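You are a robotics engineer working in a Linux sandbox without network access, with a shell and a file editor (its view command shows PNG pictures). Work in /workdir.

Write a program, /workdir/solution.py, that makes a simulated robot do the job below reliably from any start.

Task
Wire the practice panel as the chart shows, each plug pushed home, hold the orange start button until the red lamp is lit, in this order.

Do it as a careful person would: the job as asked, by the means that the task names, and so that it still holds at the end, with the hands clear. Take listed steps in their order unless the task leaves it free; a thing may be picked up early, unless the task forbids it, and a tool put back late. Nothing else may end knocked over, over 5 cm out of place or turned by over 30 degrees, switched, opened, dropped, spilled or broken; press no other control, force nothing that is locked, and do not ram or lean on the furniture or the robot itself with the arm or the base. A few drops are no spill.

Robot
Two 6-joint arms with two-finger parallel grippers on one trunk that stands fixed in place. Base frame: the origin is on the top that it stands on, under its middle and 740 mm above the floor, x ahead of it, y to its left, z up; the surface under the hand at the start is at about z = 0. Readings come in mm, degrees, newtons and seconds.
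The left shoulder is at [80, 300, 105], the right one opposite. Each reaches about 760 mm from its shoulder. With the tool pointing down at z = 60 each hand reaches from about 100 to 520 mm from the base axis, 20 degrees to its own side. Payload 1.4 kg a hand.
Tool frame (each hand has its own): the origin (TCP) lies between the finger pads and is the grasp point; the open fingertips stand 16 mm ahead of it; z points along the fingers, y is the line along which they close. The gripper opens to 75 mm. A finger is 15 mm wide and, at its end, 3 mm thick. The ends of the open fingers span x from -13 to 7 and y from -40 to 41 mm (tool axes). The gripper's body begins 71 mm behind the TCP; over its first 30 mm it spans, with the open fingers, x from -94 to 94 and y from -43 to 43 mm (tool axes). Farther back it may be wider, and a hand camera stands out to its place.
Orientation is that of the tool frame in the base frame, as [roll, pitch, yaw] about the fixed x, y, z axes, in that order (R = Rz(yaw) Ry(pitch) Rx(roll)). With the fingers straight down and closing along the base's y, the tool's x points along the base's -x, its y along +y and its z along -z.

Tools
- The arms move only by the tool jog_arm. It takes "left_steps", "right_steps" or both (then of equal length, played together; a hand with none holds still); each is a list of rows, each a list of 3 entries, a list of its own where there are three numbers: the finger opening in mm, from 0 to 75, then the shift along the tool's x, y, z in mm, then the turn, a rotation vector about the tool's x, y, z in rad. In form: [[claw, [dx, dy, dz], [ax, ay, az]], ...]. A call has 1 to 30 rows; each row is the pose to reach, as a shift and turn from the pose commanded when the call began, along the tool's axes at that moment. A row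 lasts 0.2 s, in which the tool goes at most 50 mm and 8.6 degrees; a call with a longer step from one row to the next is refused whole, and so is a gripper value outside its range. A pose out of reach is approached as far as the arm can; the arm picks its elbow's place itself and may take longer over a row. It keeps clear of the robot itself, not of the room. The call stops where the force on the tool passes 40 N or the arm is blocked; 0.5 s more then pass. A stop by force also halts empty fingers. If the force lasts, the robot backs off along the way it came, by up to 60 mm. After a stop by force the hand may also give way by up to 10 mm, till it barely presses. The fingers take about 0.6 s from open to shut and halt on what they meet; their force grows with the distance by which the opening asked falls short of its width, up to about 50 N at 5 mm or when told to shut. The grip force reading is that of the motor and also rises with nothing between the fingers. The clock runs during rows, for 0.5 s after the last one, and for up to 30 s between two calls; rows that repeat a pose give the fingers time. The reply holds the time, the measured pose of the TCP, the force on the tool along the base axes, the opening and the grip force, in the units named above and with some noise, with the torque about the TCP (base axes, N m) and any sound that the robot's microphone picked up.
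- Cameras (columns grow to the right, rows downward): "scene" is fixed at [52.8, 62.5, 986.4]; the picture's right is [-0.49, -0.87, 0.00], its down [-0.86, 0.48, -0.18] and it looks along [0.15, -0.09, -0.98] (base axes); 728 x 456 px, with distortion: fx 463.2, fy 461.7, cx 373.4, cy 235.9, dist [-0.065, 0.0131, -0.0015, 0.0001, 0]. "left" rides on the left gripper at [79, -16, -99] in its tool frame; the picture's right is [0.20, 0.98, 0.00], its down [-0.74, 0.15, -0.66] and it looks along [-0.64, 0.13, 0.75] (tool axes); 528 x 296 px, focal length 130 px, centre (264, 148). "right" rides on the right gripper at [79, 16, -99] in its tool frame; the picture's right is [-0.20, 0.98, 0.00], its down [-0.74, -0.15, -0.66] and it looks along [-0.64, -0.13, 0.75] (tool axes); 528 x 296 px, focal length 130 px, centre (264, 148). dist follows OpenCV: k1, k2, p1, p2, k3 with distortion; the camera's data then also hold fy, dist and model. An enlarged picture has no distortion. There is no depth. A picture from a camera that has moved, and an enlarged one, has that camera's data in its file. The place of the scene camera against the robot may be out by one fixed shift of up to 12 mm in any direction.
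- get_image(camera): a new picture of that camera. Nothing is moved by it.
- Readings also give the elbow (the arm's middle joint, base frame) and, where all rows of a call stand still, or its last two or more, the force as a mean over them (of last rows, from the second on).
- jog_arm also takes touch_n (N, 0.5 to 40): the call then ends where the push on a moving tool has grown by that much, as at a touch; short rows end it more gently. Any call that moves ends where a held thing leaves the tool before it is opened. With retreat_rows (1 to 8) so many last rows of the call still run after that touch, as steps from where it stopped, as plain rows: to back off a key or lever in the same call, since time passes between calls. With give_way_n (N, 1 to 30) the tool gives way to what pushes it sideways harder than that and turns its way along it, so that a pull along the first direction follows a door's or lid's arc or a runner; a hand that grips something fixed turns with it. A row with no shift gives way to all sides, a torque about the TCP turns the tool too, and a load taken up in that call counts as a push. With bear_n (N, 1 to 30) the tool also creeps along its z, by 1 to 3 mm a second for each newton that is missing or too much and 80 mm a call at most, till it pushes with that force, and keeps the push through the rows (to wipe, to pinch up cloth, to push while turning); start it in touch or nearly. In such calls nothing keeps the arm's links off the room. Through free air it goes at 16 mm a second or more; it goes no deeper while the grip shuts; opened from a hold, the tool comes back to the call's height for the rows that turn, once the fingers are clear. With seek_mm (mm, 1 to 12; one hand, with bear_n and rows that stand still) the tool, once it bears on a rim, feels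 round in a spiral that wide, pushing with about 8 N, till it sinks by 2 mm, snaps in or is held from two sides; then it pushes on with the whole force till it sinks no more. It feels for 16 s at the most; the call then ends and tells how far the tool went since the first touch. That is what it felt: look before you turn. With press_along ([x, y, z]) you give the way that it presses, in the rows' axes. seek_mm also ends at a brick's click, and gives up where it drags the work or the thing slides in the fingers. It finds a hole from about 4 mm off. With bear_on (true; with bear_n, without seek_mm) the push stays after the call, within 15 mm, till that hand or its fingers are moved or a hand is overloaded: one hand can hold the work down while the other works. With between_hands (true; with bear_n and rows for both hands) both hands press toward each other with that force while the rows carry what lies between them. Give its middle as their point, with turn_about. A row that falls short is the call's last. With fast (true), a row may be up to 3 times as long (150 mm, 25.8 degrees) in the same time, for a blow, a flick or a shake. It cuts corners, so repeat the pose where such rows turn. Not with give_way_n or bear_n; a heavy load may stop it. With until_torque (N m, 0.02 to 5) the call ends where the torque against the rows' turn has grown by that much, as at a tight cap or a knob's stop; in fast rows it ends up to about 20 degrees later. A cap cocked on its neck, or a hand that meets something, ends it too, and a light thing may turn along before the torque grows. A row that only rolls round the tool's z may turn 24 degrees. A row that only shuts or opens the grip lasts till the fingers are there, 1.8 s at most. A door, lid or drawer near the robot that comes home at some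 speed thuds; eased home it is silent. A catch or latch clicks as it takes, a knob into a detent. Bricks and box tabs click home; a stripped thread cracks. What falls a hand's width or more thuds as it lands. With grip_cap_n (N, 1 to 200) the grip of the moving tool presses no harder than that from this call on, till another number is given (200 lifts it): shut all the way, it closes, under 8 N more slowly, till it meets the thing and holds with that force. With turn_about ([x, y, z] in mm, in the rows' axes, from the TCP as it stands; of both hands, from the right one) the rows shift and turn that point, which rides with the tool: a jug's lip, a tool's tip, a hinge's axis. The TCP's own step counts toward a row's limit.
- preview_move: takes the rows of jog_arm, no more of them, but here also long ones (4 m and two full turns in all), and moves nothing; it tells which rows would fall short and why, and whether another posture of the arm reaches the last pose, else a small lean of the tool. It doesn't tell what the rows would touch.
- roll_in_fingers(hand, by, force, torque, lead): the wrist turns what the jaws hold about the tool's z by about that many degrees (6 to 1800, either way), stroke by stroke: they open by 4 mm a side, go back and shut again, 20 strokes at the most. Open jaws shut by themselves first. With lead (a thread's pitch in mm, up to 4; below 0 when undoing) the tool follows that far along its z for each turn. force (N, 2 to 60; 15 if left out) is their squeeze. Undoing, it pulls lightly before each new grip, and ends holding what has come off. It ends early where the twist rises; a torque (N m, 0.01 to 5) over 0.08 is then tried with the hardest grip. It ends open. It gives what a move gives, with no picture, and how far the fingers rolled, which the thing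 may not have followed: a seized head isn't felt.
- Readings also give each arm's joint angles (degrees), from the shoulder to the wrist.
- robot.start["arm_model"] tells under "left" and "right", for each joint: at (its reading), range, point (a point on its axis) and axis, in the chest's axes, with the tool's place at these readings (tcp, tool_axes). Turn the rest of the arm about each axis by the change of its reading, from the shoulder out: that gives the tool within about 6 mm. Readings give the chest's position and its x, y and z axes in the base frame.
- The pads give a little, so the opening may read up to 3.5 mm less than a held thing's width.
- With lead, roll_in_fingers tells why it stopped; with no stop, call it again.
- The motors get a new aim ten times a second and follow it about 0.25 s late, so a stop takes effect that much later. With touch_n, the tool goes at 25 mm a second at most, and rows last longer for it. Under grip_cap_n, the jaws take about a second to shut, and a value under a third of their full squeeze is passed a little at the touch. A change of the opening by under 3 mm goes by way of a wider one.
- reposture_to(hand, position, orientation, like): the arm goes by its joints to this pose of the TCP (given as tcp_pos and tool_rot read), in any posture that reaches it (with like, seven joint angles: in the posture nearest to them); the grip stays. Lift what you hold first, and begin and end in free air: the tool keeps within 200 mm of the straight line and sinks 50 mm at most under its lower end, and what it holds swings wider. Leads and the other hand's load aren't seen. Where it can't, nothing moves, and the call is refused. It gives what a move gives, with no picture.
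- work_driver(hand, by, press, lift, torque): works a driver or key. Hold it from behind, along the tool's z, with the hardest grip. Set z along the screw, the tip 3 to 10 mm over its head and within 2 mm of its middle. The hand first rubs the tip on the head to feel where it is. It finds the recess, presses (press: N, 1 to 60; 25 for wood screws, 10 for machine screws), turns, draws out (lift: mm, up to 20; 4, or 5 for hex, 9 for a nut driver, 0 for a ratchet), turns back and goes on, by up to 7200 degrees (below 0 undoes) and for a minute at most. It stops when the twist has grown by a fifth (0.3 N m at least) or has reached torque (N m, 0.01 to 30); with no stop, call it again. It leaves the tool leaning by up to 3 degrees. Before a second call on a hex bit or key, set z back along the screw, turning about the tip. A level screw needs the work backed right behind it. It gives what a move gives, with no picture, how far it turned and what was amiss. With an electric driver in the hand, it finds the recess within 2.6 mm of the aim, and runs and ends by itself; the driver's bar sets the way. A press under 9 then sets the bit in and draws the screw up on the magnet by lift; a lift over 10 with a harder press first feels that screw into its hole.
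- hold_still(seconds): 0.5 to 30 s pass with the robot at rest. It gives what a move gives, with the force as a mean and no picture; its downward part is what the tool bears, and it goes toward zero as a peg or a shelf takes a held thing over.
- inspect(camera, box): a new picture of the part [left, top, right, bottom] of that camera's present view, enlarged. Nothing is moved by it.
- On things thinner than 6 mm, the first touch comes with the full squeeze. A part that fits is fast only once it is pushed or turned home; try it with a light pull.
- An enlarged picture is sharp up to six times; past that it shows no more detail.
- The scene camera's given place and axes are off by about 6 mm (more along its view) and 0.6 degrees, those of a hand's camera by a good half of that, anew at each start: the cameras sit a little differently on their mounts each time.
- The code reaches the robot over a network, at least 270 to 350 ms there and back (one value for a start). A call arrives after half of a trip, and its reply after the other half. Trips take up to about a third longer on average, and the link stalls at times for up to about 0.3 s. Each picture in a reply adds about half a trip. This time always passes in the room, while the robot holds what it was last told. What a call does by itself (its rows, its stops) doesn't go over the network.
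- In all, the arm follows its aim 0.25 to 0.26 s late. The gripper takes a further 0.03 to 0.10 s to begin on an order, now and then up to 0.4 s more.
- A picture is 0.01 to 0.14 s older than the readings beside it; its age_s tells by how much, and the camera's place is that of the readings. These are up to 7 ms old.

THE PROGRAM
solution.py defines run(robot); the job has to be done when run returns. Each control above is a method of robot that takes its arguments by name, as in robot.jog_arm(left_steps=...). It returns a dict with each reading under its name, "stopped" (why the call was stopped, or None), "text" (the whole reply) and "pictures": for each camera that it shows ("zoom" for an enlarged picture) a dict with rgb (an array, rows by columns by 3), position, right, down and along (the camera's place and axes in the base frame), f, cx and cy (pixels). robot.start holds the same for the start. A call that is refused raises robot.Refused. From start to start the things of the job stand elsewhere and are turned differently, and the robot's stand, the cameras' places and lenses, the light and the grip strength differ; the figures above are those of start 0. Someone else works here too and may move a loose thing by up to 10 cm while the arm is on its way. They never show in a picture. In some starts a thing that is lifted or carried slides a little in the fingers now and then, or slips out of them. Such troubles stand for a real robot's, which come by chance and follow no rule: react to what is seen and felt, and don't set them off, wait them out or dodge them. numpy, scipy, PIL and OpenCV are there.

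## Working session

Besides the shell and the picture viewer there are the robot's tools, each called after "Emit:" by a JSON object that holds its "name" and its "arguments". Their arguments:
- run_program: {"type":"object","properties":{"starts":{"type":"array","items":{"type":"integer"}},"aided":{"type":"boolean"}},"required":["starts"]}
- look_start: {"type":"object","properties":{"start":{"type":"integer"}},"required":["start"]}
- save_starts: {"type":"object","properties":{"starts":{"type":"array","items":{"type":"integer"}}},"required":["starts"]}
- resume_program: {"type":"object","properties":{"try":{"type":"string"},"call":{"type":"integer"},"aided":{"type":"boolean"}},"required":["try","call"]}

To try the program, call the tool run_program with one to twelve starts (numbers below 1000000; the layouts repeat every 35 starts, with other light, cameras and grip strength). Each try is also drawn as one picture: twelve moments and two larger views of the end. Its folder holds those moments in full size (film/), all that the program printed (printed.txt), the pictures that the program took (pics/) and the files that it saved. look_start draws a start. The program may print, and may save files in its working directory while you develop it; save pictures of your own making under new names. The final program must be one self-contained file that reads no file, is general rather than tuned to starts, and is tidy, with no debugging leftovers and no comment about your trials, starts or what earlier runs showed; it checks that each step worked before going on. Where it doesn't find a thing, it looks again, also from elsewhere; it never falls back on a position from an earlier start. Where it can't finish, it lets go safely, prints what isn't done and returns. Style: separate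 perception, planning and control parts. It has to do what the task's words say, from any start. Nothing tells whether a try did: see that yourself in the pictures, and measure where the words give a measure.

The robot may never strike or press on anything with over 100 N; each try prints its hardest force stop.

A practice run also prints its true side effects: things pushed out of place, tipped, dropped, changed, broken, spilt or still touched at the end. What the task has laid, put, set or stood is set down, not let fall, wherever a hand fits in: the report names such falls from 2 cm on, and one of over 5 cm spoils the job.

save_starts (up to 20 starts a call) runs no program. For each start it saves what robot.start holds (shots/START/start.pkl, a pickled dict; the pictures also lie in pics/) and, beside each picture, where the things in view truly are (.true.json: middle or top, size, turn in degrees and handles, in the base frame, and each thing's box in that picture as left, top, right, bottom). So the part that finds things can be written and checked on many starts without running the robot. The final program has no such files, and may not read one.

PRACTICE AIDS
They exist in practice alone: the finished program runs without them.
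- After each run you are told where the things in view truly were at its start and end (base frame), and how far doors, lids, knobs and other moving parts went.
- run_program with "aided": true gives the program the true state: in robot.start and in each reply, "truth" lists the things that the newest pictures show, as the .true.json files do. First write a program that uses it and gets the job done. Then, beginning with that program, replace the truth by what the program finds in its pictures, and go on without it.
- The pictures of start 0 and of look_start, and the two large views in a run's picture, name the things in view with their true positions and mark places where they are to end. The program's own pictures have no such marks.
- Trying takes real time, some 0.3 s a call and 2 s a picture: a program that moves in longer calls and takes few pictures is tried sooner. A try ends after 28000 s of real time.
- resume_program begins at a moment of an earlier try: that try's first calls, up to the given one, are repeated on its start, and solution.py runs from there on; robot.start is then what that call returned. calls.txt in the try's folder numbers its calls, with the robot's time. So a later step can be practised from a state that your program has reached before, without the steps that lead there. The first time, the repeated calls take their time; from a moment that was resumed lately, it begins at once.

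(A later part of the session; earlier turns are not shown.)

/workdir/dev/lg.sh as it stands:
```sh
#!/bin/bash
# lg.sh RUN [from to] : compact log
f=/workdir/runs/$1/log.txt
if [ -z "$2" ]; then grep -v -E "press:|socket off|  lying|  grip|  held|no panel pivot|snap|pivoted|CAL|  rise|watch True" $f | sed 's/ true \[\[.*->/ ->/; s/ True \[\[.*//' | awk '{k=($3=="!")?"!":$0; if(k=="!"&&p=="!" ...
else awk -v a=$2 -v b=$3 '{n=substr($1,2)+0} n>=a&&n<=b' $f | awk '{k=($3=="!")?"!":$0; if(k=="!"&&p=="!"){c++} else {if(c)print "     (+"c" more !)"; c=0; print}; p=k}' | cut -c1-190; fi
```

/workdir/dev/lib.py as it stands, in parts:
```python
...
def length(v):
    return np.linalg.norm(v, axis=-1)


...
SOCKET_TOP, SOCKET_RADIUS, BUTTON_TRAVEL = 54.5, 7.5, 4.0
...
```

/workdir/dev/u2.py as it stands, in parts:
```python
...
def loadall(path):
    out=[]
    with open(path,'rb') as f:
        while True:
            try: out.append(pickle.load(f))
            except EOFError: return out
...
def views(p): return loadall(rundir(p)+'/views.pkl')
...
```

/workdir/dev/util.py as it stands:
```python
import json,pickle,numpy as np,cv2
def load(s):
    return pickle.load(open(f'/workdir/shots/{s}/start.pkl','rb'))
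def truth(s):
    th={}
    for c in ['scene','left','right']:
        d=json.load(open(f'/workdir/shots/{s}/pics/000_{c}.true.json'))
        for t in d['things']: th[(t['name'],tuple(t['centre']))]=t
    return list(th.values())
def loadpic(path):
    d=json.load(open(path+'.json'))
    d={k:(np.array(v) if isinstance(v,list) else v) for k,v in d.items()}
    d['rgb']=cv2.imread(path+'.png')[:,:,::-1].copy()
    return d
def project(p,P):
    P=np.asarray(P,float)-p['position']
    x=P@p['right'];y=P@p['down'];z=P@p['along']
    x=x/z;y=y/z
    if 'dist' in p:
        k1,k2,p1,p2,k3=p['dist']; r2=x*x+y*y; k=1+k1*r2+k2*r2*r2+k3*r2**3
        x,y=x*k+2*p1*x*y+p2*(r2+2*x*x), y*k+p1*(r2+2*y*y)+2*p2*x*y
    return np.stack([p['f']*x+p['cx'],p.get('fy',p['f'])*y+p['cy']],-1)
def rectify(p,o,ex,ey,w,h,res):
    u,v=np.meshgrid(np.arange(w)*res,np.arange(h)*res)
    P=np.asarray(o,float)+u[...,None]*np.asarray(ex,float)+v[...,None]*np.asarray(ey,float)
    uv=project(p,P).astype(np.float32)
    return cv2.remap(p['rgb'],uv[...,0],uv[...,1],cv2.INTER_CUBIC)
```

View /workdir/dev/v.png

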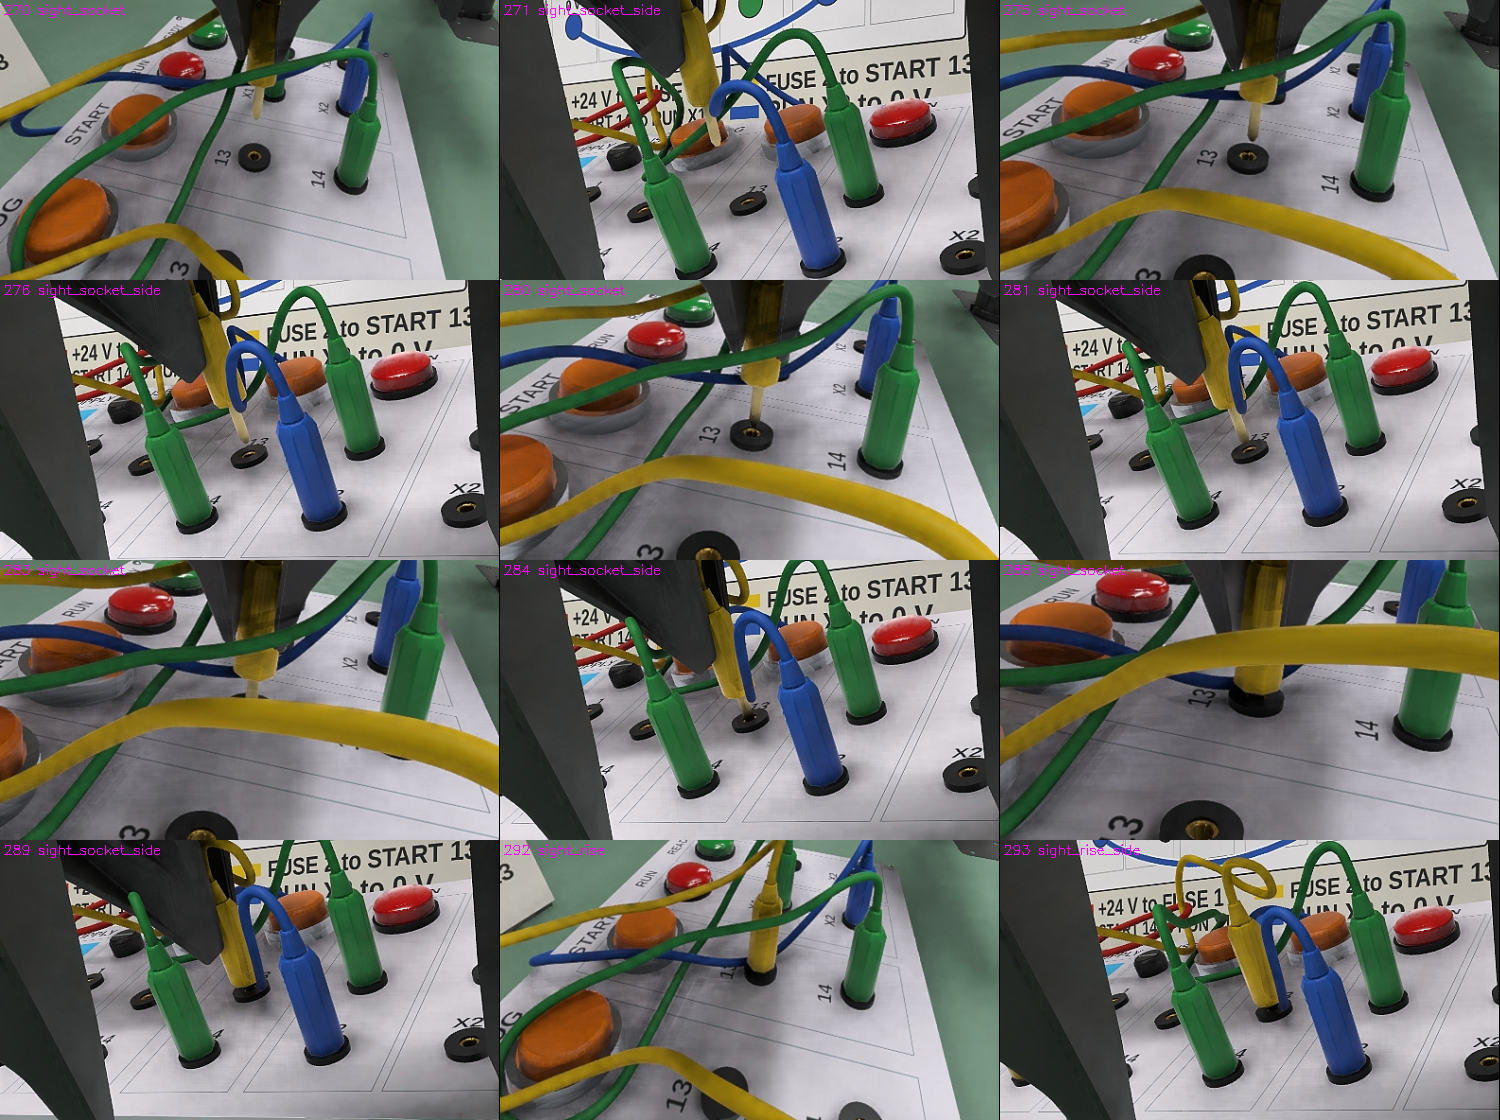

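```bash
cd /workdir && ls runs/026_start3; for s in 3 6 22; do echo "== $s"; dev/lg.sh 026_start$s | cut -c1-150; done
```

```text
calls.txt
film
film.png
log.txt
pics
printed.txt
solution.py
states.pkl
views.pkl
== 3
[30 68s] STEP green [[-100, -189, 6, -158, -1], [-83, -234, 6, -158, -1]] -> ('right', 'right', 'RUN X1', [-83, -234], 'cost 23.0 grasp 3.4 open 27 an
[77 160s] INSERTED RUN X1
[81 172s] STEP green [[-93, -169, 6, -169, 0]] -> ('right', 'right', 'START 14', [-93, -169], 'cost 28.2 grasp 11.4 open 19 angle 77')
[94 202s]   ! ['heard: thud', 'stopped in row 23 (right hand): the held thing left the tool; cp is now the measured one']
[94 202s]   (raise) the right arm met something on its way
[98 217s] LAID [ -42.6 -219.6   79.4] [[-77, -165, 6, -33, 0], [-8, -75, 63, -161, 90]]
[101 221s] STEP green [[-76, -166, 6, 147, 0]] -> ('right', 'right', 'START 14', [-76, -166], 'cost 17.8 grasp 2.6 open 27 angle 66')
[145 306s] INSERTED START 14
[149 317s] STEP blue [[58, -289, 6, -159, -2], [75, -334, 6, -159, -1]] -> ('right', 'right', 'RUN X2', [58, -289], 'cost 34.1 grasp 3.6 open 27 angle
[198 413s] INSERTED RUN X2
[202 424s] STEP yellow [[-159, 181, 6, -149, 0], [-183, 222, 6, -148, 0]] -> ('left', 'left', 'FUSE 2', [-159, 181], 'cost 23.3 grasp 2.8 open 27 angl
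[224 475s]   (raise) the left arm cannot reach its goal
[252 524s] INSERTED FUSE 2
[256 536s] STEP yellow [[-149, 195, 6, 130, 1]] -> ('left', 'left', 'START 13', [-149, 195], 'cost 35.1 grasp 5.4 open 27 angle 89')
[279 586s]   (raise) the left arm cannot reach its goal
[322 654s] INSERTED START 13
[326 667s] STEP red [[-107, 358, 6, -141, -3], [-77, 320, 6, -141, -2]] -> ('left', 'left', '+24 V', [-77, 320], 'cost 31.1 grasp 2.6 open 27 angle 68
[398 799s] INSERTED +24 V
[402 812s] STEP red [[-113, 228, 6, 103, 0]] -> ('left', 'left', 'FUSE 1', [-113, 228], 'cost 30.5 grasp 6.1 open 27 angle 88')
[452 908s] INSERTED FUSE 1
[456 922s] STEP blue [[51, -257, 6, -86, 1]] -> ('right', 'right', '0 V', [51, -257], 'cost 47.7 grasp 4.3 open 27 angle 89')
[507 1019s] INSERTED 0 V
[522 1048s] LOOKED OVER left unseen {'RUN X1'}
[526 1062s] LOOKED OVER right unseen set()
[538 1089s]   ! ['heard: click']
[540 1092s] LAMP [0.99, 0.88, 0.14] [0.92, 0.52, 0.13] False
[543 1098s] LAMP [1.0, 0.88, 0.15] [0.92, 0.52, 0.13] False
[546 1104s] LAMP [0.99, 0.88, 0.15] [0.92, 0.52, 0.13] False
[549 1109s] LAMP [0.99, 0.88, 0.15] [0.92, 0.52, 0.13] False
[552 1114s] LAMP [0.98, 0.86, 0.16] [0.92, 0.52, 0.13] False
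[555 1120s] LAMP [1.0, 0.88, 0.16] [0.92, 0.52, 0.13] False
[559 1132s]   (raise) the red lamp did not light
[569 1138s] LOOKED OVER left unseen set()
[570 1150s] LOOKED OVER right unseen set()
[579 1170s]   ! ['heard: click']
[581 1173s] LAMP [1.28, 1.26, 1.17] [0.83, 0.11, 0.1] True
[583 1178s]   (raise) the right arm cannot reach its goal
[598 1204s] LOOKED OVER left unseen {'RUN X1'}
[602 1218s] LOOKED OVER right unseen set()
[603 1226s] cpu 99.8 wall 1907.1
== 6
[30 70s] STEP green [[-125, -160, 6, 156, -1], [-144, -204, 6, 156, 0]] -> ('right', 'right', 'RUN X1', [-144, -204], 'cost 22.3 grasp 2.5 open 27 ang
[78 162s] INSERTED RUN X1
[82 174s] STEP green [] -> None
[82 174s] HANDSEARCH green
[90 203s] STEP green [[-87, -162, 5, -171, 1]] -> ('right', 'right', 'START 14', [-87, -162], 'cost 32.3 grasp 16.6 open 19 angle 87')
[100 221s]   (raise) the green plug is not in the fingers
[105 229s] STEP green [[-88, -161, 6, -176, 0]] -> ('right', 'right', 'START 14', [-88, -161], 'cost 39.4 grasp 15.8 open 19 angle 75')
[119 259s]   ! ['stopped in row 9 (right hand): the held thing left the tool; cp is now the measured one']
[119 259s]   (raise) the right arm met something on its way
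[123 271s] LAID [ -57.6 -269.    77.3] [[-88, -161, 6, 7, 0], [-8, -75, 63, -141, 90]]
[126 276s] STEP green [] -> None
[126 276s] HANDSEARCH green
[143 335s] STEP green [[-88, -161, 5, -174, -1]] -> ('right', 'right', 'START 14', [-88, -161], 'cost 51.2 grasp 19.6 open 19 angle 76')
[168 388s]   ! ['stopped in row 15 (right hand): the held thing left the tool; cp is now the measured one']
[168 388s]   (raise) the right arm met something on its way
[168 388s]   (raise) the green plug is not in the fingers
[173 396s] STEP blue [[64, -207, 6, 173, -2], [59, -253, 6, 171, -1]] -> ('right', 'right', 'RUN X2', [64, -207], 'cost 24.6 grasp 3.7 open 27 angle 7
[228 499s] INSERTED RUN X2
[232 511s] STEP yellow [[-170, 121, 6, -178, -1], [-168, 72, 7, -178, 0]] -> ('right', 'right', 'FUSE 2', [-168, 72], 'cost 23.9 grasp 7.8 open 27 ang
[291 621s] INSERTED FUSE 2
[295 633s] STEP yellow [[-165, 129, 6, -151, 0]] -> ('left', 'left', 'START 13', [-165, 129], 'cost 29.7 grasp 4.8 open 27 angle 66')
[308 663s]   ! ['heard: pop']
[347 734s] INSERTED START 13
[349 747s] CHECK FUSE 2
[358 774s]   examined ('FUSE 2',) None [[-8, -25, 63, 66, 89], [-86, 5, 58, 63, 0]]
[359 782s] CHECK RUN X1
[361 786s]   examined ('RUN X1',) -0.6 [[-35, -128, 58, -130, 0], [-8, -75, 63, -141, 90]]
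[362 792s] CHECK RUN X2
[364 797s]   examined ('RUN X2',) -0.4 [[-52, -75, 63, -171, 90], [14, -244, 9, -98, 17]]
[365 803s] CHECK START 13
[367 809s]   examined ('START 13',) -0.3 [[-8, -25, 63, 66, 89], [-86, 5, 58, 63, 0]]
[370 815s] STEP yellow [[-86, 5, 58, -117, 0]] -> ('left', 'left', 'FUSE 2', [-86, 5], 'cost 12.2 grasp 3.2 open 27 angle 66')
[435 937s] INSERTED FUSE 2
[439 949s] STEP red [[-67, 356, 6, 146, 0], [-93, 316, 6, 146, 0]] -> ('left', 'left', '+24 V', [-93, 316], 'cost 31.2 grasp 2.4 open 27 angle 66')
[504 1062s] INSERTED +24 V
[508 1074s] STEP red [[-53, 344, 6, 122, 0]] -> ('left', 'left', 'FUSE 1', [-53, 344], 'cost 36.7 grasp 2.5 open 27 angle 66')
[558 1169s] INSERTED FUSE 1
[562 1183s] STEP blue [[15, -246, 6, -101, 1]] -> ('right', 'right', '0 V', [15, -246], 'cost 45.6 grasp 4.1 open 27 angle 89')
[613 1280s] INSERTED 0 V
[617 1294s] STEP green [[-35, -128, 58, 50, 0]] -> ('left', 'left', 'START 14', [-35, -128], 'cost 16.9 grasp 6.7 open 27 angle 90')
[620 1307s]   (raise) the left arm fell short on its way
[624 1316s] STEP green [[-35, -128, 58, 50, 0]] -> ('right', 'right', 'START 14', [-35, -128], 'cost 19.7 grasp 9.4 open 27 angle -66')
[684 1433s] INSERTED START 14
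[696 1450s] LOOKED OVER left unseen set()
[697 1462s] LOOKED OVER right unseen set()
[706 1481s]   ! ['heard: click']
[708 1484s] LAMP [1.51, 1.78, 1.68] [0.88, 0.15, 0.12] True
[722 1503s] LOOKED OVER left unseen set()
[723 1515s] LOOKED OVER right unseen set()
[723 1515s] cpu 130.2 wall 2350.4
== 22
[29 66s] STEP green [[-110, -210, 6, -162, 0], [-126, -164, 6, -161, 0]] -> ('right', 'right', 'RUN X1', [-110, -210], 'cost 23.3 grasp 4.4 open 27 an
[78 160s] INSERTED RUN X1
[82 172s] STEP green [[-120, -151, 6, -180, 1]] -> ('right', 'right', 'START 14', [-120, -151], 'cost 32.2 grasp 15.6 open 27 angle -92')
[86 184s]   (raise) no green plug lies under the right hand
[90 194s] STEP green [[-120, -151, 6, 180, 0]] -> ('left', 'left', 'START 14', [-120, -151], 'cost 34.5 grasp 18.0 open 27 angle -92')
[94 207s]   (raise) no green plug lies under the left hand
[98 219s] STEP green [[-120, -151, 6, -180, 1]] -> ('right', 'right', 'START 14', [-120, -151], 'cost 40.2 grasp 15.5 open 27 angle -91')
[102 231s]   (raise) no green plug lies under the right hand
[106 242s] STEP blue [[18, -291, 6, 153, -1], [-3, -334, 6, 153, 0]] -> ('right', 'right', 'RUN X2', [18, -291], 'cost 30.9 grasp 3.0 open 27 angle 75
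[155 333s] INSERTED RUN X2
[159 344s] STEP yellow [] -> None
[159 344s] HANDSEARCH yellow
[168 378s] STEP yellow [[-3, 192, 7, 148, 0]] -> ('left', 'left', 'FUSE 2', [-3, 192], 'cost 23.3 grasp 8.7 open 27 angle 88')
[221 473s] INSERTED FUSE 2
[225 485s] STEP yellow [] -> None
[225 485s] HANDSEARCH yellow
[232 510s] STEP yellow [[17, 227, 7, 109, 1]] -> ('left', 'left', 'START 13', [17, 227], 'cost 34.4 grasp 5.8 open 27 angle 89')
[291 628s] INSERTED START 13
[295 640s] STEP red [] -> None
[295 640s] HANDSEARCH red
[302 666s] STEP red [[-179, 222, 6, 174, 0]] -> ('left', 'left', '+24 V', [-179, 222], 'cost 28.5 grasp 2.6 open 27 angle 66')
[389 814s] INSERTED +24 V
[393 826s] STEP red [] -> None
[393 826s] HANDSEARCH red
[395 835s]   no panel search_spot
[396 843s] STEP red [[-126, 256, 5, 156, 0]] -> ('right', 'right', 'FUSE 1', [-126, 256], 'cost 29.9 grasp 2.9 open 27 angle 66')
[460 961s] INSERTED FUSE 1
[464 973s] STEP blue [[-19, -306, 6, -105, 1]] -> ('right', 'right', '0 V', [-19, -306], 'cost 51.0 grasp 2.7 open 27 angle 65')
[507 1063s] INSERTED 0 V
[511 1077s] STEP green [[-120, -151, 6, 180, 0]] -> ('left', 'left', 'START 14', [-120, -151], 'cost 42.2 grasp 17.6 open 27 angle -92')
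[515 1090s]   (raise) no green plug lies under the left hand
[519 1102s] STEP green [[-120, -151, 6, -180, 0]] -> ('right', 'right', 'START 14', [-120, -151], 'cost 48.4 grasp 15.7 open 27 angle -92')
[519 1102s] HANDSEARCH green
[526 1130s] STEP green [[-121, -154, 4, -179, 0]] -> ('right', 'right', 'START 14', [-121, -154], 'cost 49.4 grasp 16.3 open 27 angle -92')
[530 1140s]   (raise) no green plug lies under the right hand
[534 1152s] STEP green [[-120, -151, 6, 180, 1]] -> ('left', 'left', 'START 14', [-120, -151], 'cost 50.2 grasp 17.6 open 27 angle -92')
[534 1152s] HANDSEARCH green
[541 1179s] STEP green [[-121, -151, 6, -179, 0]] -> ('left', 'left', 'START 14', [-121, -151], 'cost 49.5 grasp 16.9 open 27 angle -88')
[543 1190s]   ! ['left hand out of reach, approached as far as the arm can: row 10 (row 10: the arm would me']
     (+1 more !)
[544 1191s]   (raise) the left arm fell short on its way
[549 1203s] STEP green [[-120, -151, 6, -179, 2]] -> ('right', 'right', 'START 14', [-120, -151], 'cost 56.0 grasp 15.3 open 27 angle -91')
[549 1203s] HANDSEARCH green
[556 1231s] STEP green [[-121, -151, 6, -180, 0]] -> ('right', 'right', 'START 14', [-121, -151], 'cost 56.2 grasp 15.5 open 27 angle -93')
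[560 1242s]   (raise) no green plug lies under the right hand
[564 1253s] STEP green [[-120, -151, 6, -180, 1]] -> ('left', 'left', 'START 14', [-120, -151], 'cost 57.9 grasp 17.2 open 27 angle -92')
[564 1253s] HANDSEARCH green
[571 1281s] STEP green [[-120, -151, 6, -180, 0]] -> ('left', 'left', 'START 14', [-120, -151], 'cost 57.8 grasp 17.1 open 27 angle -93')
[575 1292s]   (raise) no green plug lies under the left hand
[579 1305s] STEP green [[-120, -151, 6, -180, 1]] -> ('right', 'right', 'START 14', [-120, -151], 'cost 64.4 grasp 15.7 open 27 angle -92')
[579 1305s] HANDSEARCH green
[586 1332s] STEP green [[-120, -151, 6, -179, 0]] -> ('right', 'right', 'START 14', [-120, -151], 'cost 64.4 grasp 15.7 open 27 angle -93')
[590 1343s]   (raise) no green plug lies under the right hand
[594 1354s] STEP green [[-120, -151, 6, -180, 1]] -> ('left', 'left', 'START 14', [-120, -151], 'cost 65.7 grasp 17.2 open 27 angle -92')
[594 1354s] HANDSEARCH green
[601 1381s] STEP green [[-112, -131, 24, 59, -37]] -> ('left', 'left', 'START 14', [-112, -131], 'cost 24.5 grasp 12.1 open 27 angle 146')
[603 1390s]   ! ['left hand out of reach, approached as far as the arm can: row 2 (row 2: the arm would meet']
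     (+1 more !)
[604 1391s]   (raise) the left arm fell short on its way
[608 1400s] STEP green [[-120, -151, 6, -180, 1]] -> ('left', 'left', 'START 14', [-120, -151], 'cost 65.9 grasp 17.3 open 27 angle -92')
[608 1400s] HANDSEARCH green
[615 1426s] STEP green [[-126, -159, -3, -111, 43]] -> ('right', 'right', 'START 14', [-126, -159], 'cost 21.2 grasp 2.8 open 27 angle 46')
[617 1433s]   no panel sight_lying
[618 1433s]   ! ["right hand would fall short: row 29 (row 29: the arm would meet the robot's body; short by 10.0 mm and 0.0 degrees; no clear posture
     (+2 more !)
[632 1460s]   (raise) the green plug is not in the fingers
[637 1468s] STEP green [[-122, -151, 6, 175, 0]] -> ('left', 'left', 'START 14', [-122, -151], 'cost 63.3 grasp 14.6 open 27 angle -83')
[637 1468s] HANDSEARCH green
[644 1495s] STEP green [[-125, -150, 7, -147, 29]] -> ('left', 'left', 'START 14', [-125, -150], 'cost 57.1 grasp 8.0 open 27 angle 78')
[647 1505s]   no panel sight_lying
[648 1505s]   ! ['left hand would fall short: row 21, 29 (row 21: the arm would meet the other arm; short by 6.0 mm and 191.0 degrees; no clear postur
     (+5 more !)
[653 1505s]   (raise) the left hand cannot take the green plug where it lies
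[657 1519s] STEP green [[-122, -151, 6, 175, 0]] -> ('right', 'right', 'START 14', [-122, -151], 'cost 76.6 grasp 19.5 open 27 angle -87')
[657 1519s] HANDSEARCH green
[664 1545s] STEP green [[-123, -148, 9, -149, 29]] -> ('left', 'left', 'START 14', [-123, -148], 'cost 66.7 grasp 9.9 open 27 angle 78')
[667 1554s]   no panel sight_lying
[668 1554s]   ! ['left hand would fall short: row 21, 29 (row 21: the arm would meet the other arm; short by 5.0 mm and 188.0 degrees; no clear postur
     (+5 more !)
[673 1554s]   (raise) the left hand cannot take the green plug where it lies
[677 1568s] STEP green [[-122, -151, 6, 175, 0]] -> ('right', 'right', 'START 14', [-122, -151], 'cost 76.4 grasp 19.2 open 19 angle 103')
[677 1568s] HANDSEARCH green
[684 1594s] STEP green [[-123, -150, 7, -151, 27]] -> ('right', 'right', 'START 14', [-123, -150], 'cost 67.6 grasp 10.1 open 27 angle 84')
[690 1605s]   ! ["right hand would fall short: row 29 (row 29: the arm would meet the robot's body; short by 4.0 mm and 0.0 degrees; no clear posture 
[699 1620s]   (raise) there is no place to turn the plug
[703 1635s] LAID [ -48.1 -216.5   77.3] [[-71, -214, 6, 4, 0], [-8, -75, 63, -161, 90]]
[706 1638s] STEP green [[-71, -215, 6, -176, 0]] -> ('right', 'right', 'START 14', [-71, -215], 'cost 24.4 grasp 2.4 open 27 angle 66')
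[735 1702s] TIME CAP
[735 1702s] cpu 159.1 wall 2444.9
```

```bash
cd /workdir/dev && cat > t24.py <<'E'
from u2 import *
import re
# rise after the push, by the grip from before the push, against truth
rows=[]
for run in sorted(glob.glob('/workdir/runs/02[46]_start*')):
    name=run.split('/')[-1]; V=loadall(run+'/views.pkl')
    for d in V:
        if d['kind']=='sight_socket' and d['held'] is not None:
            est=d['tool']@d['held']; T=d['true'][d['colour']]
            if not T: continue
            t=min(T,key=lambda p:length(p[:3,3]-est[:3,3])); tr=t[2,3]-55
            if tr<5 and est[2,3]-SOCKET_TOP<7: rows.append((name,d['n'],est[2,3]-SOCKET_TOP,tr))
a=np.array([r[2:] for r in rows]); home=a[:,1]<0.7
print(len(a),np.percentile(a[home,0],[0,5,25,50,75,95,100]))
print([ (r[0][4:],r[1],round(r[2],1),round(r[3],1)) for r in rows if r[3]>=0.7 or r[2]>1])
E
python t24.py
```

```text
210 [-0.1  0.3  0.5  0.6  0.7  1.3  6.4]
[('start0', 464, np.float64(1.8), np.float64(0.0)), ('start0', 465, np.float64(1.1), np.float64(0.0)), ('start11', 77, np.float64(1.2), np.float64(0.0)), ('start11', 177, np.float64(2.7), np.float64(2.0)), ('start11', 200, np.float64(1.3), np.float64(2.0)), ('start11', 208, np.float64(2.3), np.float64(2.0)), ('start11', 229, np.float64(2.3), np.float64(2.0)), ('start11', 237, np.float64(2.0), np.float64(2.0)), ('start11', 259, np.float64(1.8), np.float64(2.0)), ('start11', 267, np.float64(2.5), np.float64(2.0)), ('start11', 368, np.float64(3.7), np.float64(3.0)), ('start11', 389, np.float64(3.0), np.float64(3.0)), ('start11', 397, np.float64(3.4), np.float64(3.0)), ('start11', 421, np.float64(2.6), np.float64(3.0)), ('start11', 430, np.float64(3.9), np.float64(2.0)), ('start11', 451, np.float64(2.4), np.float64(3.0)), ('start11', 459, np.float64(3.2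), np.float64(3.0)), ('start11', 607, np.float64(1.5), np.float64(2.0)), ('start11', 615, np.float64(2.4), np.float64(2.0)), ('start11', 636, np.float64(2.2), np.float64(2.0)), ('start11', 644, np.float64(2.5), np.float64(2.0)), ('start15', 74, np.float64(1.4), np.float64(0.0)), ('start15', 125, np.float64(1.2), np.float64(0.0)), ('start2', 150, np.float64(1.2), np.float64(0.0)), ('start23', 75, np.float64(1.3), np.float64(0.0)), ('start1', 75, np.float64(1.2), np.float64(0.0)), ('start10', 310, np.float64(2.6), np.float64(2.0)), ('start10', 329, np.float64(2.7), np.float64(2.0)), ('start10', 368, np.float64(2.6), np.float64(2.0)), ('start10', 480, np.float64(2.7), np.float64(2.0)), ('start10', 499, np.float64(2.8), np.float64(2.0)), ('start10', 528, np.float64(2.9), np.float64(2.0)), ('start10', 606, np.float64(1.7), np.float64(2.0)), ('start10', 629, np.float64(1.5), np.float64(2.0)), ('start10', 637, np.float64(1.6), np.float64(2.0)), ('start10', 660, np.float64(2.7), np.float64(2.0)), ('start10', 668, np.float64(2.0), np.float64(2.0)), ('start10', 692, np.float64(4.3), np.float64(3.0)), ('start10', 700, np.float64(1.3), np.float64(2.0)), ('start12', 84, np.float64(1.1), np.float64(0.0)), ('start12', 133, np.float64(1.4), np.float64(0.0)), ('start13', 98, np.float64(1.5), np.float64(0.0)), ('start13', 419, np.float64(1.0), np.float64(0.0)), ('start23', 81, np.float64(1.9), np.float64(0.0)), ('start23', 297, np.float64(1.2), np.float64(0.0)), ('start3', 140, np.float64(1.3), np.float64(0.0)), ('start3', 502, np.float64(1.3), np.float64(0.0)), ('start4', 132, np.float64(1.1), np.float64(0.0)), ('start4', 647, np.float64(3.1), np.float64(2.0)), ('start4', 677, np.float64(-1.6), np.float64(2.0)), ('start4', 678, np.float64(3.3), np.float64(2.0)), ('start4', 717, np.float64(3.2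), np.float64(2.0)), ('start5', 323, np.float64(2.5), np.float64(2.0)), ('start5', 352, np.float64(4.4), np.float64(2.0)), ('start5', 375, np.float64(3.4), np.float64(2.0)), ('start5', 391, np.float64(4.3), np.float64(3.0)), ('start5', 425, np.float64(3.0), np.float64(2.0)), ('start5', 449, np.float64(4.3), np.float64(3.0)), ('start5', 468, np.float64(2.4), np.float64(2.0)), ('start6', 223, np.float64(1.2), np.float64(0.0)), ('start7', 85, np.float64(1.7), np.float64(0.0)), ('start9', 288, np.float64(3.5), np.float64(3.0)), ('start9', 312, np.float64(1.5), np.float64(3.0)), ('start9', 320, np.float64(2.9), np.float64(2.0)), ('start9', 341, np.float64(2.5), np.float64(3.0)), ('start9', 349, np.float64(3.4), np.float64(3.0)), ('start9', 371, np.float64(3.1), np.float64(3.0)), ('start9', 379, np.float64(4.1), np.float64(3.0)), ('start9', 622, np.float64(3.7), np.float64(2.0)), ('start9', 623, np.float64(4.5), np.float64(2.0)), ('start9', 630, np.float64(6.4), np.float64(0.0))]
```

```bash
cd /workdir && dev/lg.sh 026_start3 81 98; dev/lg.sh 026_start6 90 170; grep -l "left the tool" runs/02[346]*/log.txt; grep -h "open 19" runs/02[46]*/log.txt | wc -l; dev/lg.sh 026_start3 215 228;  dev/lg.sh 026_start3 272 284
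```

```text
[81 172s] STEP green [[-93, -169, 6, -169, 0]] true [[-93, -169, 6, 11, 0], [-8, -75, 63, -161, 89]] -> ('right', 'right', 'START 14', [-93, -169], 'cost 28.2 grasp 11.4 open 19 angle 77')
[83 179s]   lying [-93, -169, 5, -169, 0] others 0 true [[-93, -169, 6, 11, 0], [-8, -75, 63, -161, 89]]
[86 183s]   lying [-92, -170, 5, -170, -1] others 0 true [[-93, -169, 6, 11, 0], [-8, -75, 63, -161, 89]]
[89 189s]   press: lead [-0.8 -0.1  5.3] at [ -77.4 -170.9   17.6] F [ 0.3 -1.5  4. ] T [0.03, 0.09, 0.05]
[90 192s]   press: lead [-4.6  3.5  8.5] at [ -76.5 -172.2   16.6] F [-0.3 -0.1  8.5] T [-0.08, -0.02, 0.01]
[91 193s]   grip ang 78.2 back 23.0 sunk 0.0 at [ -76.4 -171.2   16.1]
[93 196s]   held ang 77.8 back 22.7 sunk 4.5 y0.0 b0.91 p0.86 v1 gap 11.6
[94 202s]   ! ['heard: thud', 'stopped in row 23 (right hand): the held thing left the tool; cp is now the measured one']
[94 202s]   (raise) the right arm met something on its way
[96 213s]   press: lead [ 0.1 -0.3  0.8] at [ -42.6 -219.4   20.3] F [ 0.6 -0.1  0.9] T [0.0, 0.04, 0.01]
[98 217s] LAID [ -42.6 -219.6   79.4] [[-77, -165, 6, -33, 0], [-8, -75, 63, -161, 90]]
[90 203s] STEP green [[-87, -162, 5, -171, 1]] true [[-88, -162, 6, 9, 0], [-8, -75, 63, -141, 90]] -> ('right', 'right', 'START 14', [-87, -162], 'cost 32.3 grasp 16.6 open 19 angle 87')
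[92 207s]   lying [-87, -161, 5, -171, 0] others 0 true [[-88, -162, 6, 9, 0], [-8, -75, 63, -141, 90]]
[95 211s]   lying [-86, -162, 5, -171, 0] others 0 true [[-88, -162, 6, 9, 0], [-8, -75, 63, -141, 90]]
[98 217s]   press: lead [ 0.  -2.  10.3] at [ -73.  -166.1   23.3] F [ 1.5 -6.3 13.3] T [0.06, -0.03, 0.03]
[99 219s]   press: lead [-1.8  3.8 14.4] at [ -72.7 -166.9   22.7] F [-0.2 -3.2 14.6] T [0.07, -0.05, 0.03]
[100 221s]   (raise) the green plug is not in the fingers
[105 229s] STEP green [[-88, -161, 6, -176, 0]] true [[-88, -161, 6, 4, 0], [-8, -75, 63, -141, 90]] -> ('right', 'right', 'START 14', [-88, -161], 'cost 39.4 grasp 15.8 open 19 angle 75')
[107 238s]   lying [-88, -161, 6, -175, 0] others 0 true [[-88, -161, 6, 4, 0], [-8, -75, 63, -141, 90]]
[110 242s]   lying [-88, -161, 5, -176, 1] others 0 true [[-88, -161, 6, 4, 0], [-8, -75, 63, -141, 90]]
[114 249s]   press: lead [ 1.8 -3.1  9.2] at [ -69.2 -168.9   21. ] F [ 1.8 -5.1  9.8] T [-0.09, -0.1, 0.01]
[115 251s]   press: lead [-1.9  0.8 13.7] at [ -68.8 -169.3   20.5] F [ 1.5 -4.1 13.3] T [-0.12, -0.12, 0.01]
[116 253s]   grip ang 75.1 back 23.0 sunk 0.0 at [ -68.7 -167.2   21.1]
[118 255s]   held None gap 10.2
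[119 259s]   ! ['stopped in row 9 (right hand): the held thing left the tool; cp is now the measured one']
[119 259s]   (raise) the right arm met something on its way
[121 267s]   press: lead [ 0.  -0.1  2.9] at [ -56.6 -269.3   17.8] F [0.8 0.6 4.6] T [0.06, -0.01, -0.05]
[123 271s] LAID [ -57.6 -269.    77.3] [[-88, -161, 6, 7, 0], [-8, -75, 63, -141, 90]]
[126 276s] STEP green [] true [[-88, -161, 6, 7, 0], [-8, -75, 63, -141, 90]] -> None
[126 276s] HANDSEARCH green
[143 335s] STEP green [[-88, -161, 5, -174, -1]] true [[-88, -161, 6, 7, 0], [-8, -75, 63, -141, 90]] -> ('right', 'right', 'START 14', [-88, -161], 'cost 51.2 grasp 19.6 open 19 angle 76')
[145 340s]   lying [-88, -161, 6, -173, 0] others 2 true [[-88, -161, 6, 7, 0], [-8, -75, 63, -141, 90]]
[148 344s]   lying [-87, -161, 5, -173, 1] others 0 true [[-88, -161, 6, 7, 0], [-8, -75, 63, -141, 90]]
[151 349s]   press: lead [ 1.6 -1.9 10. ] at [ -69.2 -167.2   22.5] F [ 3.4 -6.5  9.4] T [0.14, -0.03, -0.04]
[152 352s]   press: lead [-2.8  3.6 14. ] at [ -68.7 -168.    20.2] F [ 3.3 -3.  12.5] T [-0.11, -0.08, 0.05]
[153 353s]   grip ang 74.6 back 23.0 sunk 0.0 at [ -69.  -167.4   20.2]
[155 356s]   held None gap 11.1
[162 376s]   press: lead [ 0.7 -3.8  0.2] at [ -35.6 -147.    74.4] F [-0.4 -3.  -2.4] T [0.01, -0.06, -0.01]
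[163 377s]   press: lead [-0.5 -1.1  0. ] at [ -37.6 -146.3   75. ] F [ 0.6 -2.5 -0.2] T [0.03, -0.01, -0.03]
[167 383s]   held None gap 10.6
[167 383s] pivoted [ -32.4 -153.9  123.5] [[-28, -163, 92, -38, 81], [-8, -75, 63, -141, 90]]
[168 388s]   ! ['stopped in row 15 (right hand): the held thing left the tool; cp is now the measured one']
[168 388s]   (raise) the right arm met something on its way
[168 388s]   (raise) the green plug is not in the fingers
runs/026_start3/log.txt
runs/026_start6/log.txt
15
[220 468s]   press: lead [-5.7 -2.3  0.1] at [-84.3 132.7  73.9] F [-2.3 -1.   0.8] T [0.02, -0.01, 0.05]
[221 470s]   press: lead [-8.8 -0.1  0.2] at [-82.5 133.   74. ] F [-3.5  2.1 -1.7] T [-0.01, 0.03, 0.01]
[222 472s]   press: lead [-1.9  1.   0. ] at [-82.6 134.5  74.5] F [-2.   0.9  0. ] T [0.03, -0.02, 0.01]
[224 475s]   (raise) the left arm cannot reach its goal
[226 477s]   held ang 26.8 back 23.7 sunk 1.3 y0.0 b0.58 p0.90 v1 gap 11.3
[226 477s] pivoted [-91.7 130.3  97.7] [[-186, 218, 6, -75, 0], [-100, 127, 74, 17, 85]]
[275 579s]   press: lead [-9.3 -1.4  1.1] at [-87.8 135.3  75. ] F [-4.9  1.6 -1.8] T [0.0, -0.04, -0.03]
[276 581s]   press: lead [-11.6   1.3   3. ] at [-81.9 137.4  76.9] F [-3.9  1.1 -0.4] T [-0.07, 0.05, 0.03]
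[277 583s]   press: lead [-1.9 -0.9  0.2] at [-82.7 138.8  78.4] F [-3.1 -0.6 -1. ] T [0.01, -0.06, 0.0]
[279 586s]   (raise) the left arm cannot reach its goal
[281 589s]   held ang 33.1 back 20.2 sunk 1.4 y0.0 b0.68 p0.75 v1 gap 11.1
[281 589s] pivoted [-91.1 134.3 103.7] [[-99, 130, 82, -157, 85], [-48, 76, 63, 119, 90]]
[284 601s]   watch True eye [-248.1  -87.9  132.2] side 0.84 holder az 99
```

```bash
cd /workdir && for r in runs/02[46]_start*; do awk -v r=$r '/STEP/{s=$0; sub(/.*-> /,"",s); g=1} /  held/{if(g){print r, s, $5,$6,$7,$8,$9,$10,$11; g=0}}' $r/log.txt; done | sed "s/runs\///; s/'//g" | awk '{ if ($0 ~ /open 19/ || $0 ~ /grasp (9|[1-9][0-9])\./) print}' | cut -c1-170; tail -5 runs/026_start6/printed.txt; sed -n 1,6p runs/026_start6/calls.txt | cut -c1-200
```

```text
024_start0 (right, right, START 13, [-134, 63], cost 37.4 grasp 9.2 open 27 angle 114) 116.8 back 19.1 sunk 1.2 y0.0 b0.81
024_start0 (left, left, START 13, [-130, 70], cost 36.3 grasp 9.4 open 27 angle 113) 115.9 back 17.5 sunk 0.8 y-0.0 b0.83
024_start11 (right, right, START 14, [-127, -154], cost 23.1 grasp 6.0 open 19 angle 67) 69.0 back 23.7 sunk 2.2 y-0.0 b0.91
024_start34 (left, left, START 13, [-114, 154], cost 33.8 grasp 10.9 open 27 angle 114) 115.0 back 17.4 sunk 3.3 y-0.0 b0.64
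026_start1 (left, left, START 13, [-159, 135], cost 51.9 grasp 18.3 open 27 angle 91) 93.8 back 22.8 sunk 0.5 y-0.0 b0.77
026_start10 (left, left, START 13, [-113, 195], cost 41.3 grasp 14.0 open 27 angle 89) 87.9 back 20.6 sunk -1.9 y0.0 b0.89
026_start13 (left, left, START 13, [-72, 209], cost 37.5 grasp 10.2 open 27 angle 97) 97.8 back 21.6 sunk 6.9 y-0.1 b0.56
026_start13 (right, left, 0 V, [88, -170], cost 64.3 grasp 15.7 open 27 angle -101) -104.1 back 22.5 sunk 0.1 y-0.0 b0.71
026_start22 (right, right, START 14, [-123, -150], cost 67.6 grasp 10.1 open 27 angle 84) 104.9 back 26.7 sunk 4.8 y-0.0 b0.79
026_start3 (right, right, START 14, [-93, -169], cost 28.2 grasp 11.4 open 19 angle 77) 77.8 back 22.7 sunk 4.5 y0.0 b0.91
026_start4 (left, left, START 13, [-28, 166], cost 29.4 grasp 9.0 open 19 angle 67) 84.7 back 22.7 sunk 5.3 y-0.0 b0.89
026_start5 (right, right, START 14, [-41, -172], cost 25.5 grasp 9.4 open 19 angle 87) 79.6 back 22.0 sunk 3.8 y0.0 b0.84
026_start6 (right, right, START 14, [-88, -161], cost 39.4 grasp 15.8 open 19 angle 75) gap 10.2     
026_start6 (right, right, START 14, [-88, -161], cost 51.2 grasp 19.6 open 19 angle 76) gap 11.1     
026_start6 (right, right, START 14, [-35, -128], cost 19.7 grasp 9.4 open 27 angle -66) gap 11.0     
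026_start7 (right, right, RUN X1, [-108, -201], cost 29.8 grasp 10.7 open 19 angle 88) 88.8 back 25.6 sunk 0.1 y-0.1 b0.71
026_start7 (right, right, START 14, [60, -193], cost 33.7 grasp 10.8 open 27 angle 114) 109.8 back 26.0 sunk -2.6 y-0.0 b0.46
026_start9 (right, left, 0 V, [90, -167], cost 70.5 grasp 24.6 open 19 angle 121) 119.0 back 21.2 sunk 6.2 y0.0 b0.50
Setback: the green plug is not in the fingers.
Setback: the right arm met something on its way.
Setback: the green plug is not in the fingers.
Setback: the left arm fell short on its way.
Done: the panel is wired and the red lamp was lit.
1 0.2 s get_image
2 5.0 s jog_arm
3 8.9 s jog_arm
4 9.3 s inspect
5 14.7 s jog_arm
6 15.1 s inspect
```

```bash
cd /workdir/dev && cat t23.py; python t23.py 026 | cut -c1-200 | head -70
```

```text
from u2 import *
import re
for f in sorted(glob.glob('/workdir/runs/%s_start*/log.txt'%sys.argv[1])):
    cur=None
    for l in open(f):
        if ' STEP ' in l and '-> (' in l:
            T=eval(re.search(r'true (\[\[.*?\]\]|\[\])',l).group(1)); at=eval(re.search(r"', (\[-?\d+, -?\d+\])",l).group(1))
            T=[t for t in T if t[2]<20]
            cur=None
            if len(T)==2:
                far=max(T,key=lambda t:np.hypot(t[0]-at[0],t[1]-at[1])); cur=dict(c=l.split()[3],at=at,far=far[:2],piv=[])
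        elif cur and 'pivoted' in l:
            p=np.array(re.search(r'pivoted \[(.*?)\]',l).group(1).split(),float); T=eval(l[l.index('[['):]) if '[[' in l else []
            T=[t for t in T if t[2]<30]; cur['piv'].append((p[:2].round().astype(int).tolist(),T[0][:2] if T else None))
        elif cur and 'INSERTED' in l:
            T=[t for t in eval(l[l.index('[['):]) if t[2]<30 or t[4]<60]
            e=T[0] if T else None
            d=lambda p:float(box_distance(np.array(p[:2],float),-PANEL_HALF,PANEL_HALF))
            if e: print(f[19:26],cur['c'][:3],'far',cur['far'],'d%.0f'%d(cur['far']),'piv',cur['piv'],'span %.0f'%np.hypot(*np.subtract(cur['piv'][0][0],cur['far'])),'end',e[:2],'d%.0f'%d(e),'***'*(d(e)<35))
            cur=None
tart1/l gre far [-159, -105] d74 piv [([-70, -154], [-160, -104])] span 102 end [-155, -101] d70 
tart1/l blu far [-110, -204] d60 piv [([-90, -125], [-127, -200])] span 81 end [-136, -206] d76 
tart1/l yel far [-144, 119] d59 piv [([-5, 155], [-135, 132])] span 144 end [-143, 137] d58 
tart1/l red far [-124, 340] d194 piv [([-77, 160], [-120, 342])] span 186 end [-79, 302] d152 
tart10/ gre far [-146, -187] d71 piv [([-91, -80], [-157, -174])] span 120 end [-156, -176] d76 
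tart10/ blu far [-14, -375] d225 piv [([55, -158], [-16, -378])] span 228 end [-4, -286] d136 
tart10/ yel far [-149, 153] d64 piv [([-4, 158], [-118, 165]), ([-92, 31], [-112, 182])] span 145 end [-113, 194] d52 
tart10/ red far [57, 362] d212 piv [([93, 131], [74, 343])] span 234 end [73, 334] d184 
tart12/ gre far [26, -253] d103 piv [([94, -126], [26, -254])] span 144 end [26, -254] d104 
tart12/ blu far [-154, -212] d93 piv [([-90, -104], [-163, -210])] span 126 end [-165, -209] d99 
tart12/ yel far [62, 238] d88 piv [([92, 126], [62, 242])] span 116 end [57, 237] d87 
tart12/ red far [8, 367] d217 piv [([94, 125], [62, 319])] span 257 end [65, 311] d161 
tart13/ gre far [-3, -255] d105 piv [([95, -126], [0, -259])] span 162 end [6, -240] d90 
tart13/ blu far [96, -173] d25 piv [([92, -130], [93, -176])] span 43 end [91, -172] d23 ***
tart13/ yel far [-60, 240] d90 piv [([1, 159], [-60, 239])] span 101 end [-72, 210] d60 
tart13/ red far [68, 324] d174 piv [([74, 158], [68, 332])] span 166 end [68, 332] d182 
tart22/ gre far [-126, -164] d43 piv [([-59, -155], [-126, -158])] span 68 end [-121, -150] d36 
tart22/ blu far [-4, -333] d183 piv [([23, -157], [-18, -344])] span 178 end [-21, -305] d155 
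tart22/ yel far [22, 233] d83 piv [([91, 124], [24, 238])] span 129 end [17, 228] d78 
tart22/ red far [-173, 269] d148 piv [([-94, 133], [-173, 258])] span 157 end [-125, 247] d105 
tart23/ gre far [13, -192] d42 piv [([92, -128], [11, -181])] span 102 end [10, -181] d31 ***
tart23/ blu far [-171, -280] d156 piv [([-73, -157], [-178, -281])] span 157 end [-175, -272] d152 
tart23/ yel far [-69, 257] d107 piv [([-54, 158], [-69, 257])] span 100 end [-69, 257] d107 
tart23/ red far [-185, 235] d131 piv [([-76, 157], [-187, 237])] span 134 end [-115, 215] d72 
tart3/l gre far [-101, -189] d42 piv [([-4, -158], [-95, -178])] span 102 end [-93, -169] d21 ***
tart3/l blu far [74, -334] d184 piv [([68, -158], [61, -356])] span 176 end [49, -255] d105 
tart3/l yel far [-184, 222] d122 piv [([-92, 130], [-186, 218])] span 130 end [-149, 195] d78 
tart3/l red far [-108, 357] d208 piv [([-86, 120], [-120, 228])] span 238 end [-113, 228] d83 
tart4/l gre far [50, -256] d106 piv [([93, -125], [58, -251])] span 138 end [52, -234] d84 
tart4/l blu far [-118, -254] d109 piv [([-50, -162], [-122, -257])] span 114 end [-124, -239] d97 
tart4/l yel far [-57, 186] d36 piv [([91, 126], [-30, 170])] span 160 end [-28, 166] d16 ***
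tart4/l red far [-147, 170] d65 piv [([9, 160], [-120, 165])] span 156 end [-116, 157] d32 ***
tart5/l gre far [-41, -193] d43 piv [([10, -159], [-39, -183])] span 61 end [-41, -172] d22 ***
tart5/l blu far [15, -336] d186 piv [([94, -127], [51, -310])] span 223 end [40, -237] d87 
tart6/l gre far [-125, -160] d41 piv [([10, -156], [-89, -171])] span 135 end [-88, -162] d12 ***
tart6/l blu far [58, -252] d102 piv [([78, -154], [34, -254])] span 100 end [14, -244] d94 
tart6/l yel far [-170, 120] d85 piv [([-70, 155], [-169, 133])] span 106 end [-165, 129] d80 
tart6/l red far [-67, 356] d206 piv [([-3, 158], [-65, 360])] span 208 end [-53, 344] d194 
tart7/l gre far [-131, -158] d47 piv [([5, -160], [-108, -167])] span 136 end [-97, -169] d22 ***
tart7/l blu far [-86, -378] d228 piv [([-35, -160], [-87, -381])] span 224 end [-63, -305] d155 
tart7/l yel far [-128, 215] d78 piv [([-94, 109], [-139, 203])] span 111 end [-136, 206] d76 
tart7/l red far [-58, 361] d211 piv [([94, 126], [27, 322])] span 280 end [29, 313] d163 
tart9/l gre far [-36, -242] d92 piv [([92, -127], [22, -203])] span 172 end [22, -203] d53 
tart9/l blu far [-54, -206] d56 piv [([94, -125], [81, -159])] span 169 end [91, -166] d17 ***
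tart9/l yel far [-74, 261] d111 piv [([-45, 157], [-86, 267])] span 108 end [-86, 280] d130 
tart9/l red far [50, 240] d90 piv [([90, 127], [48, 240])] span 120 end [47, 239] d89 
```

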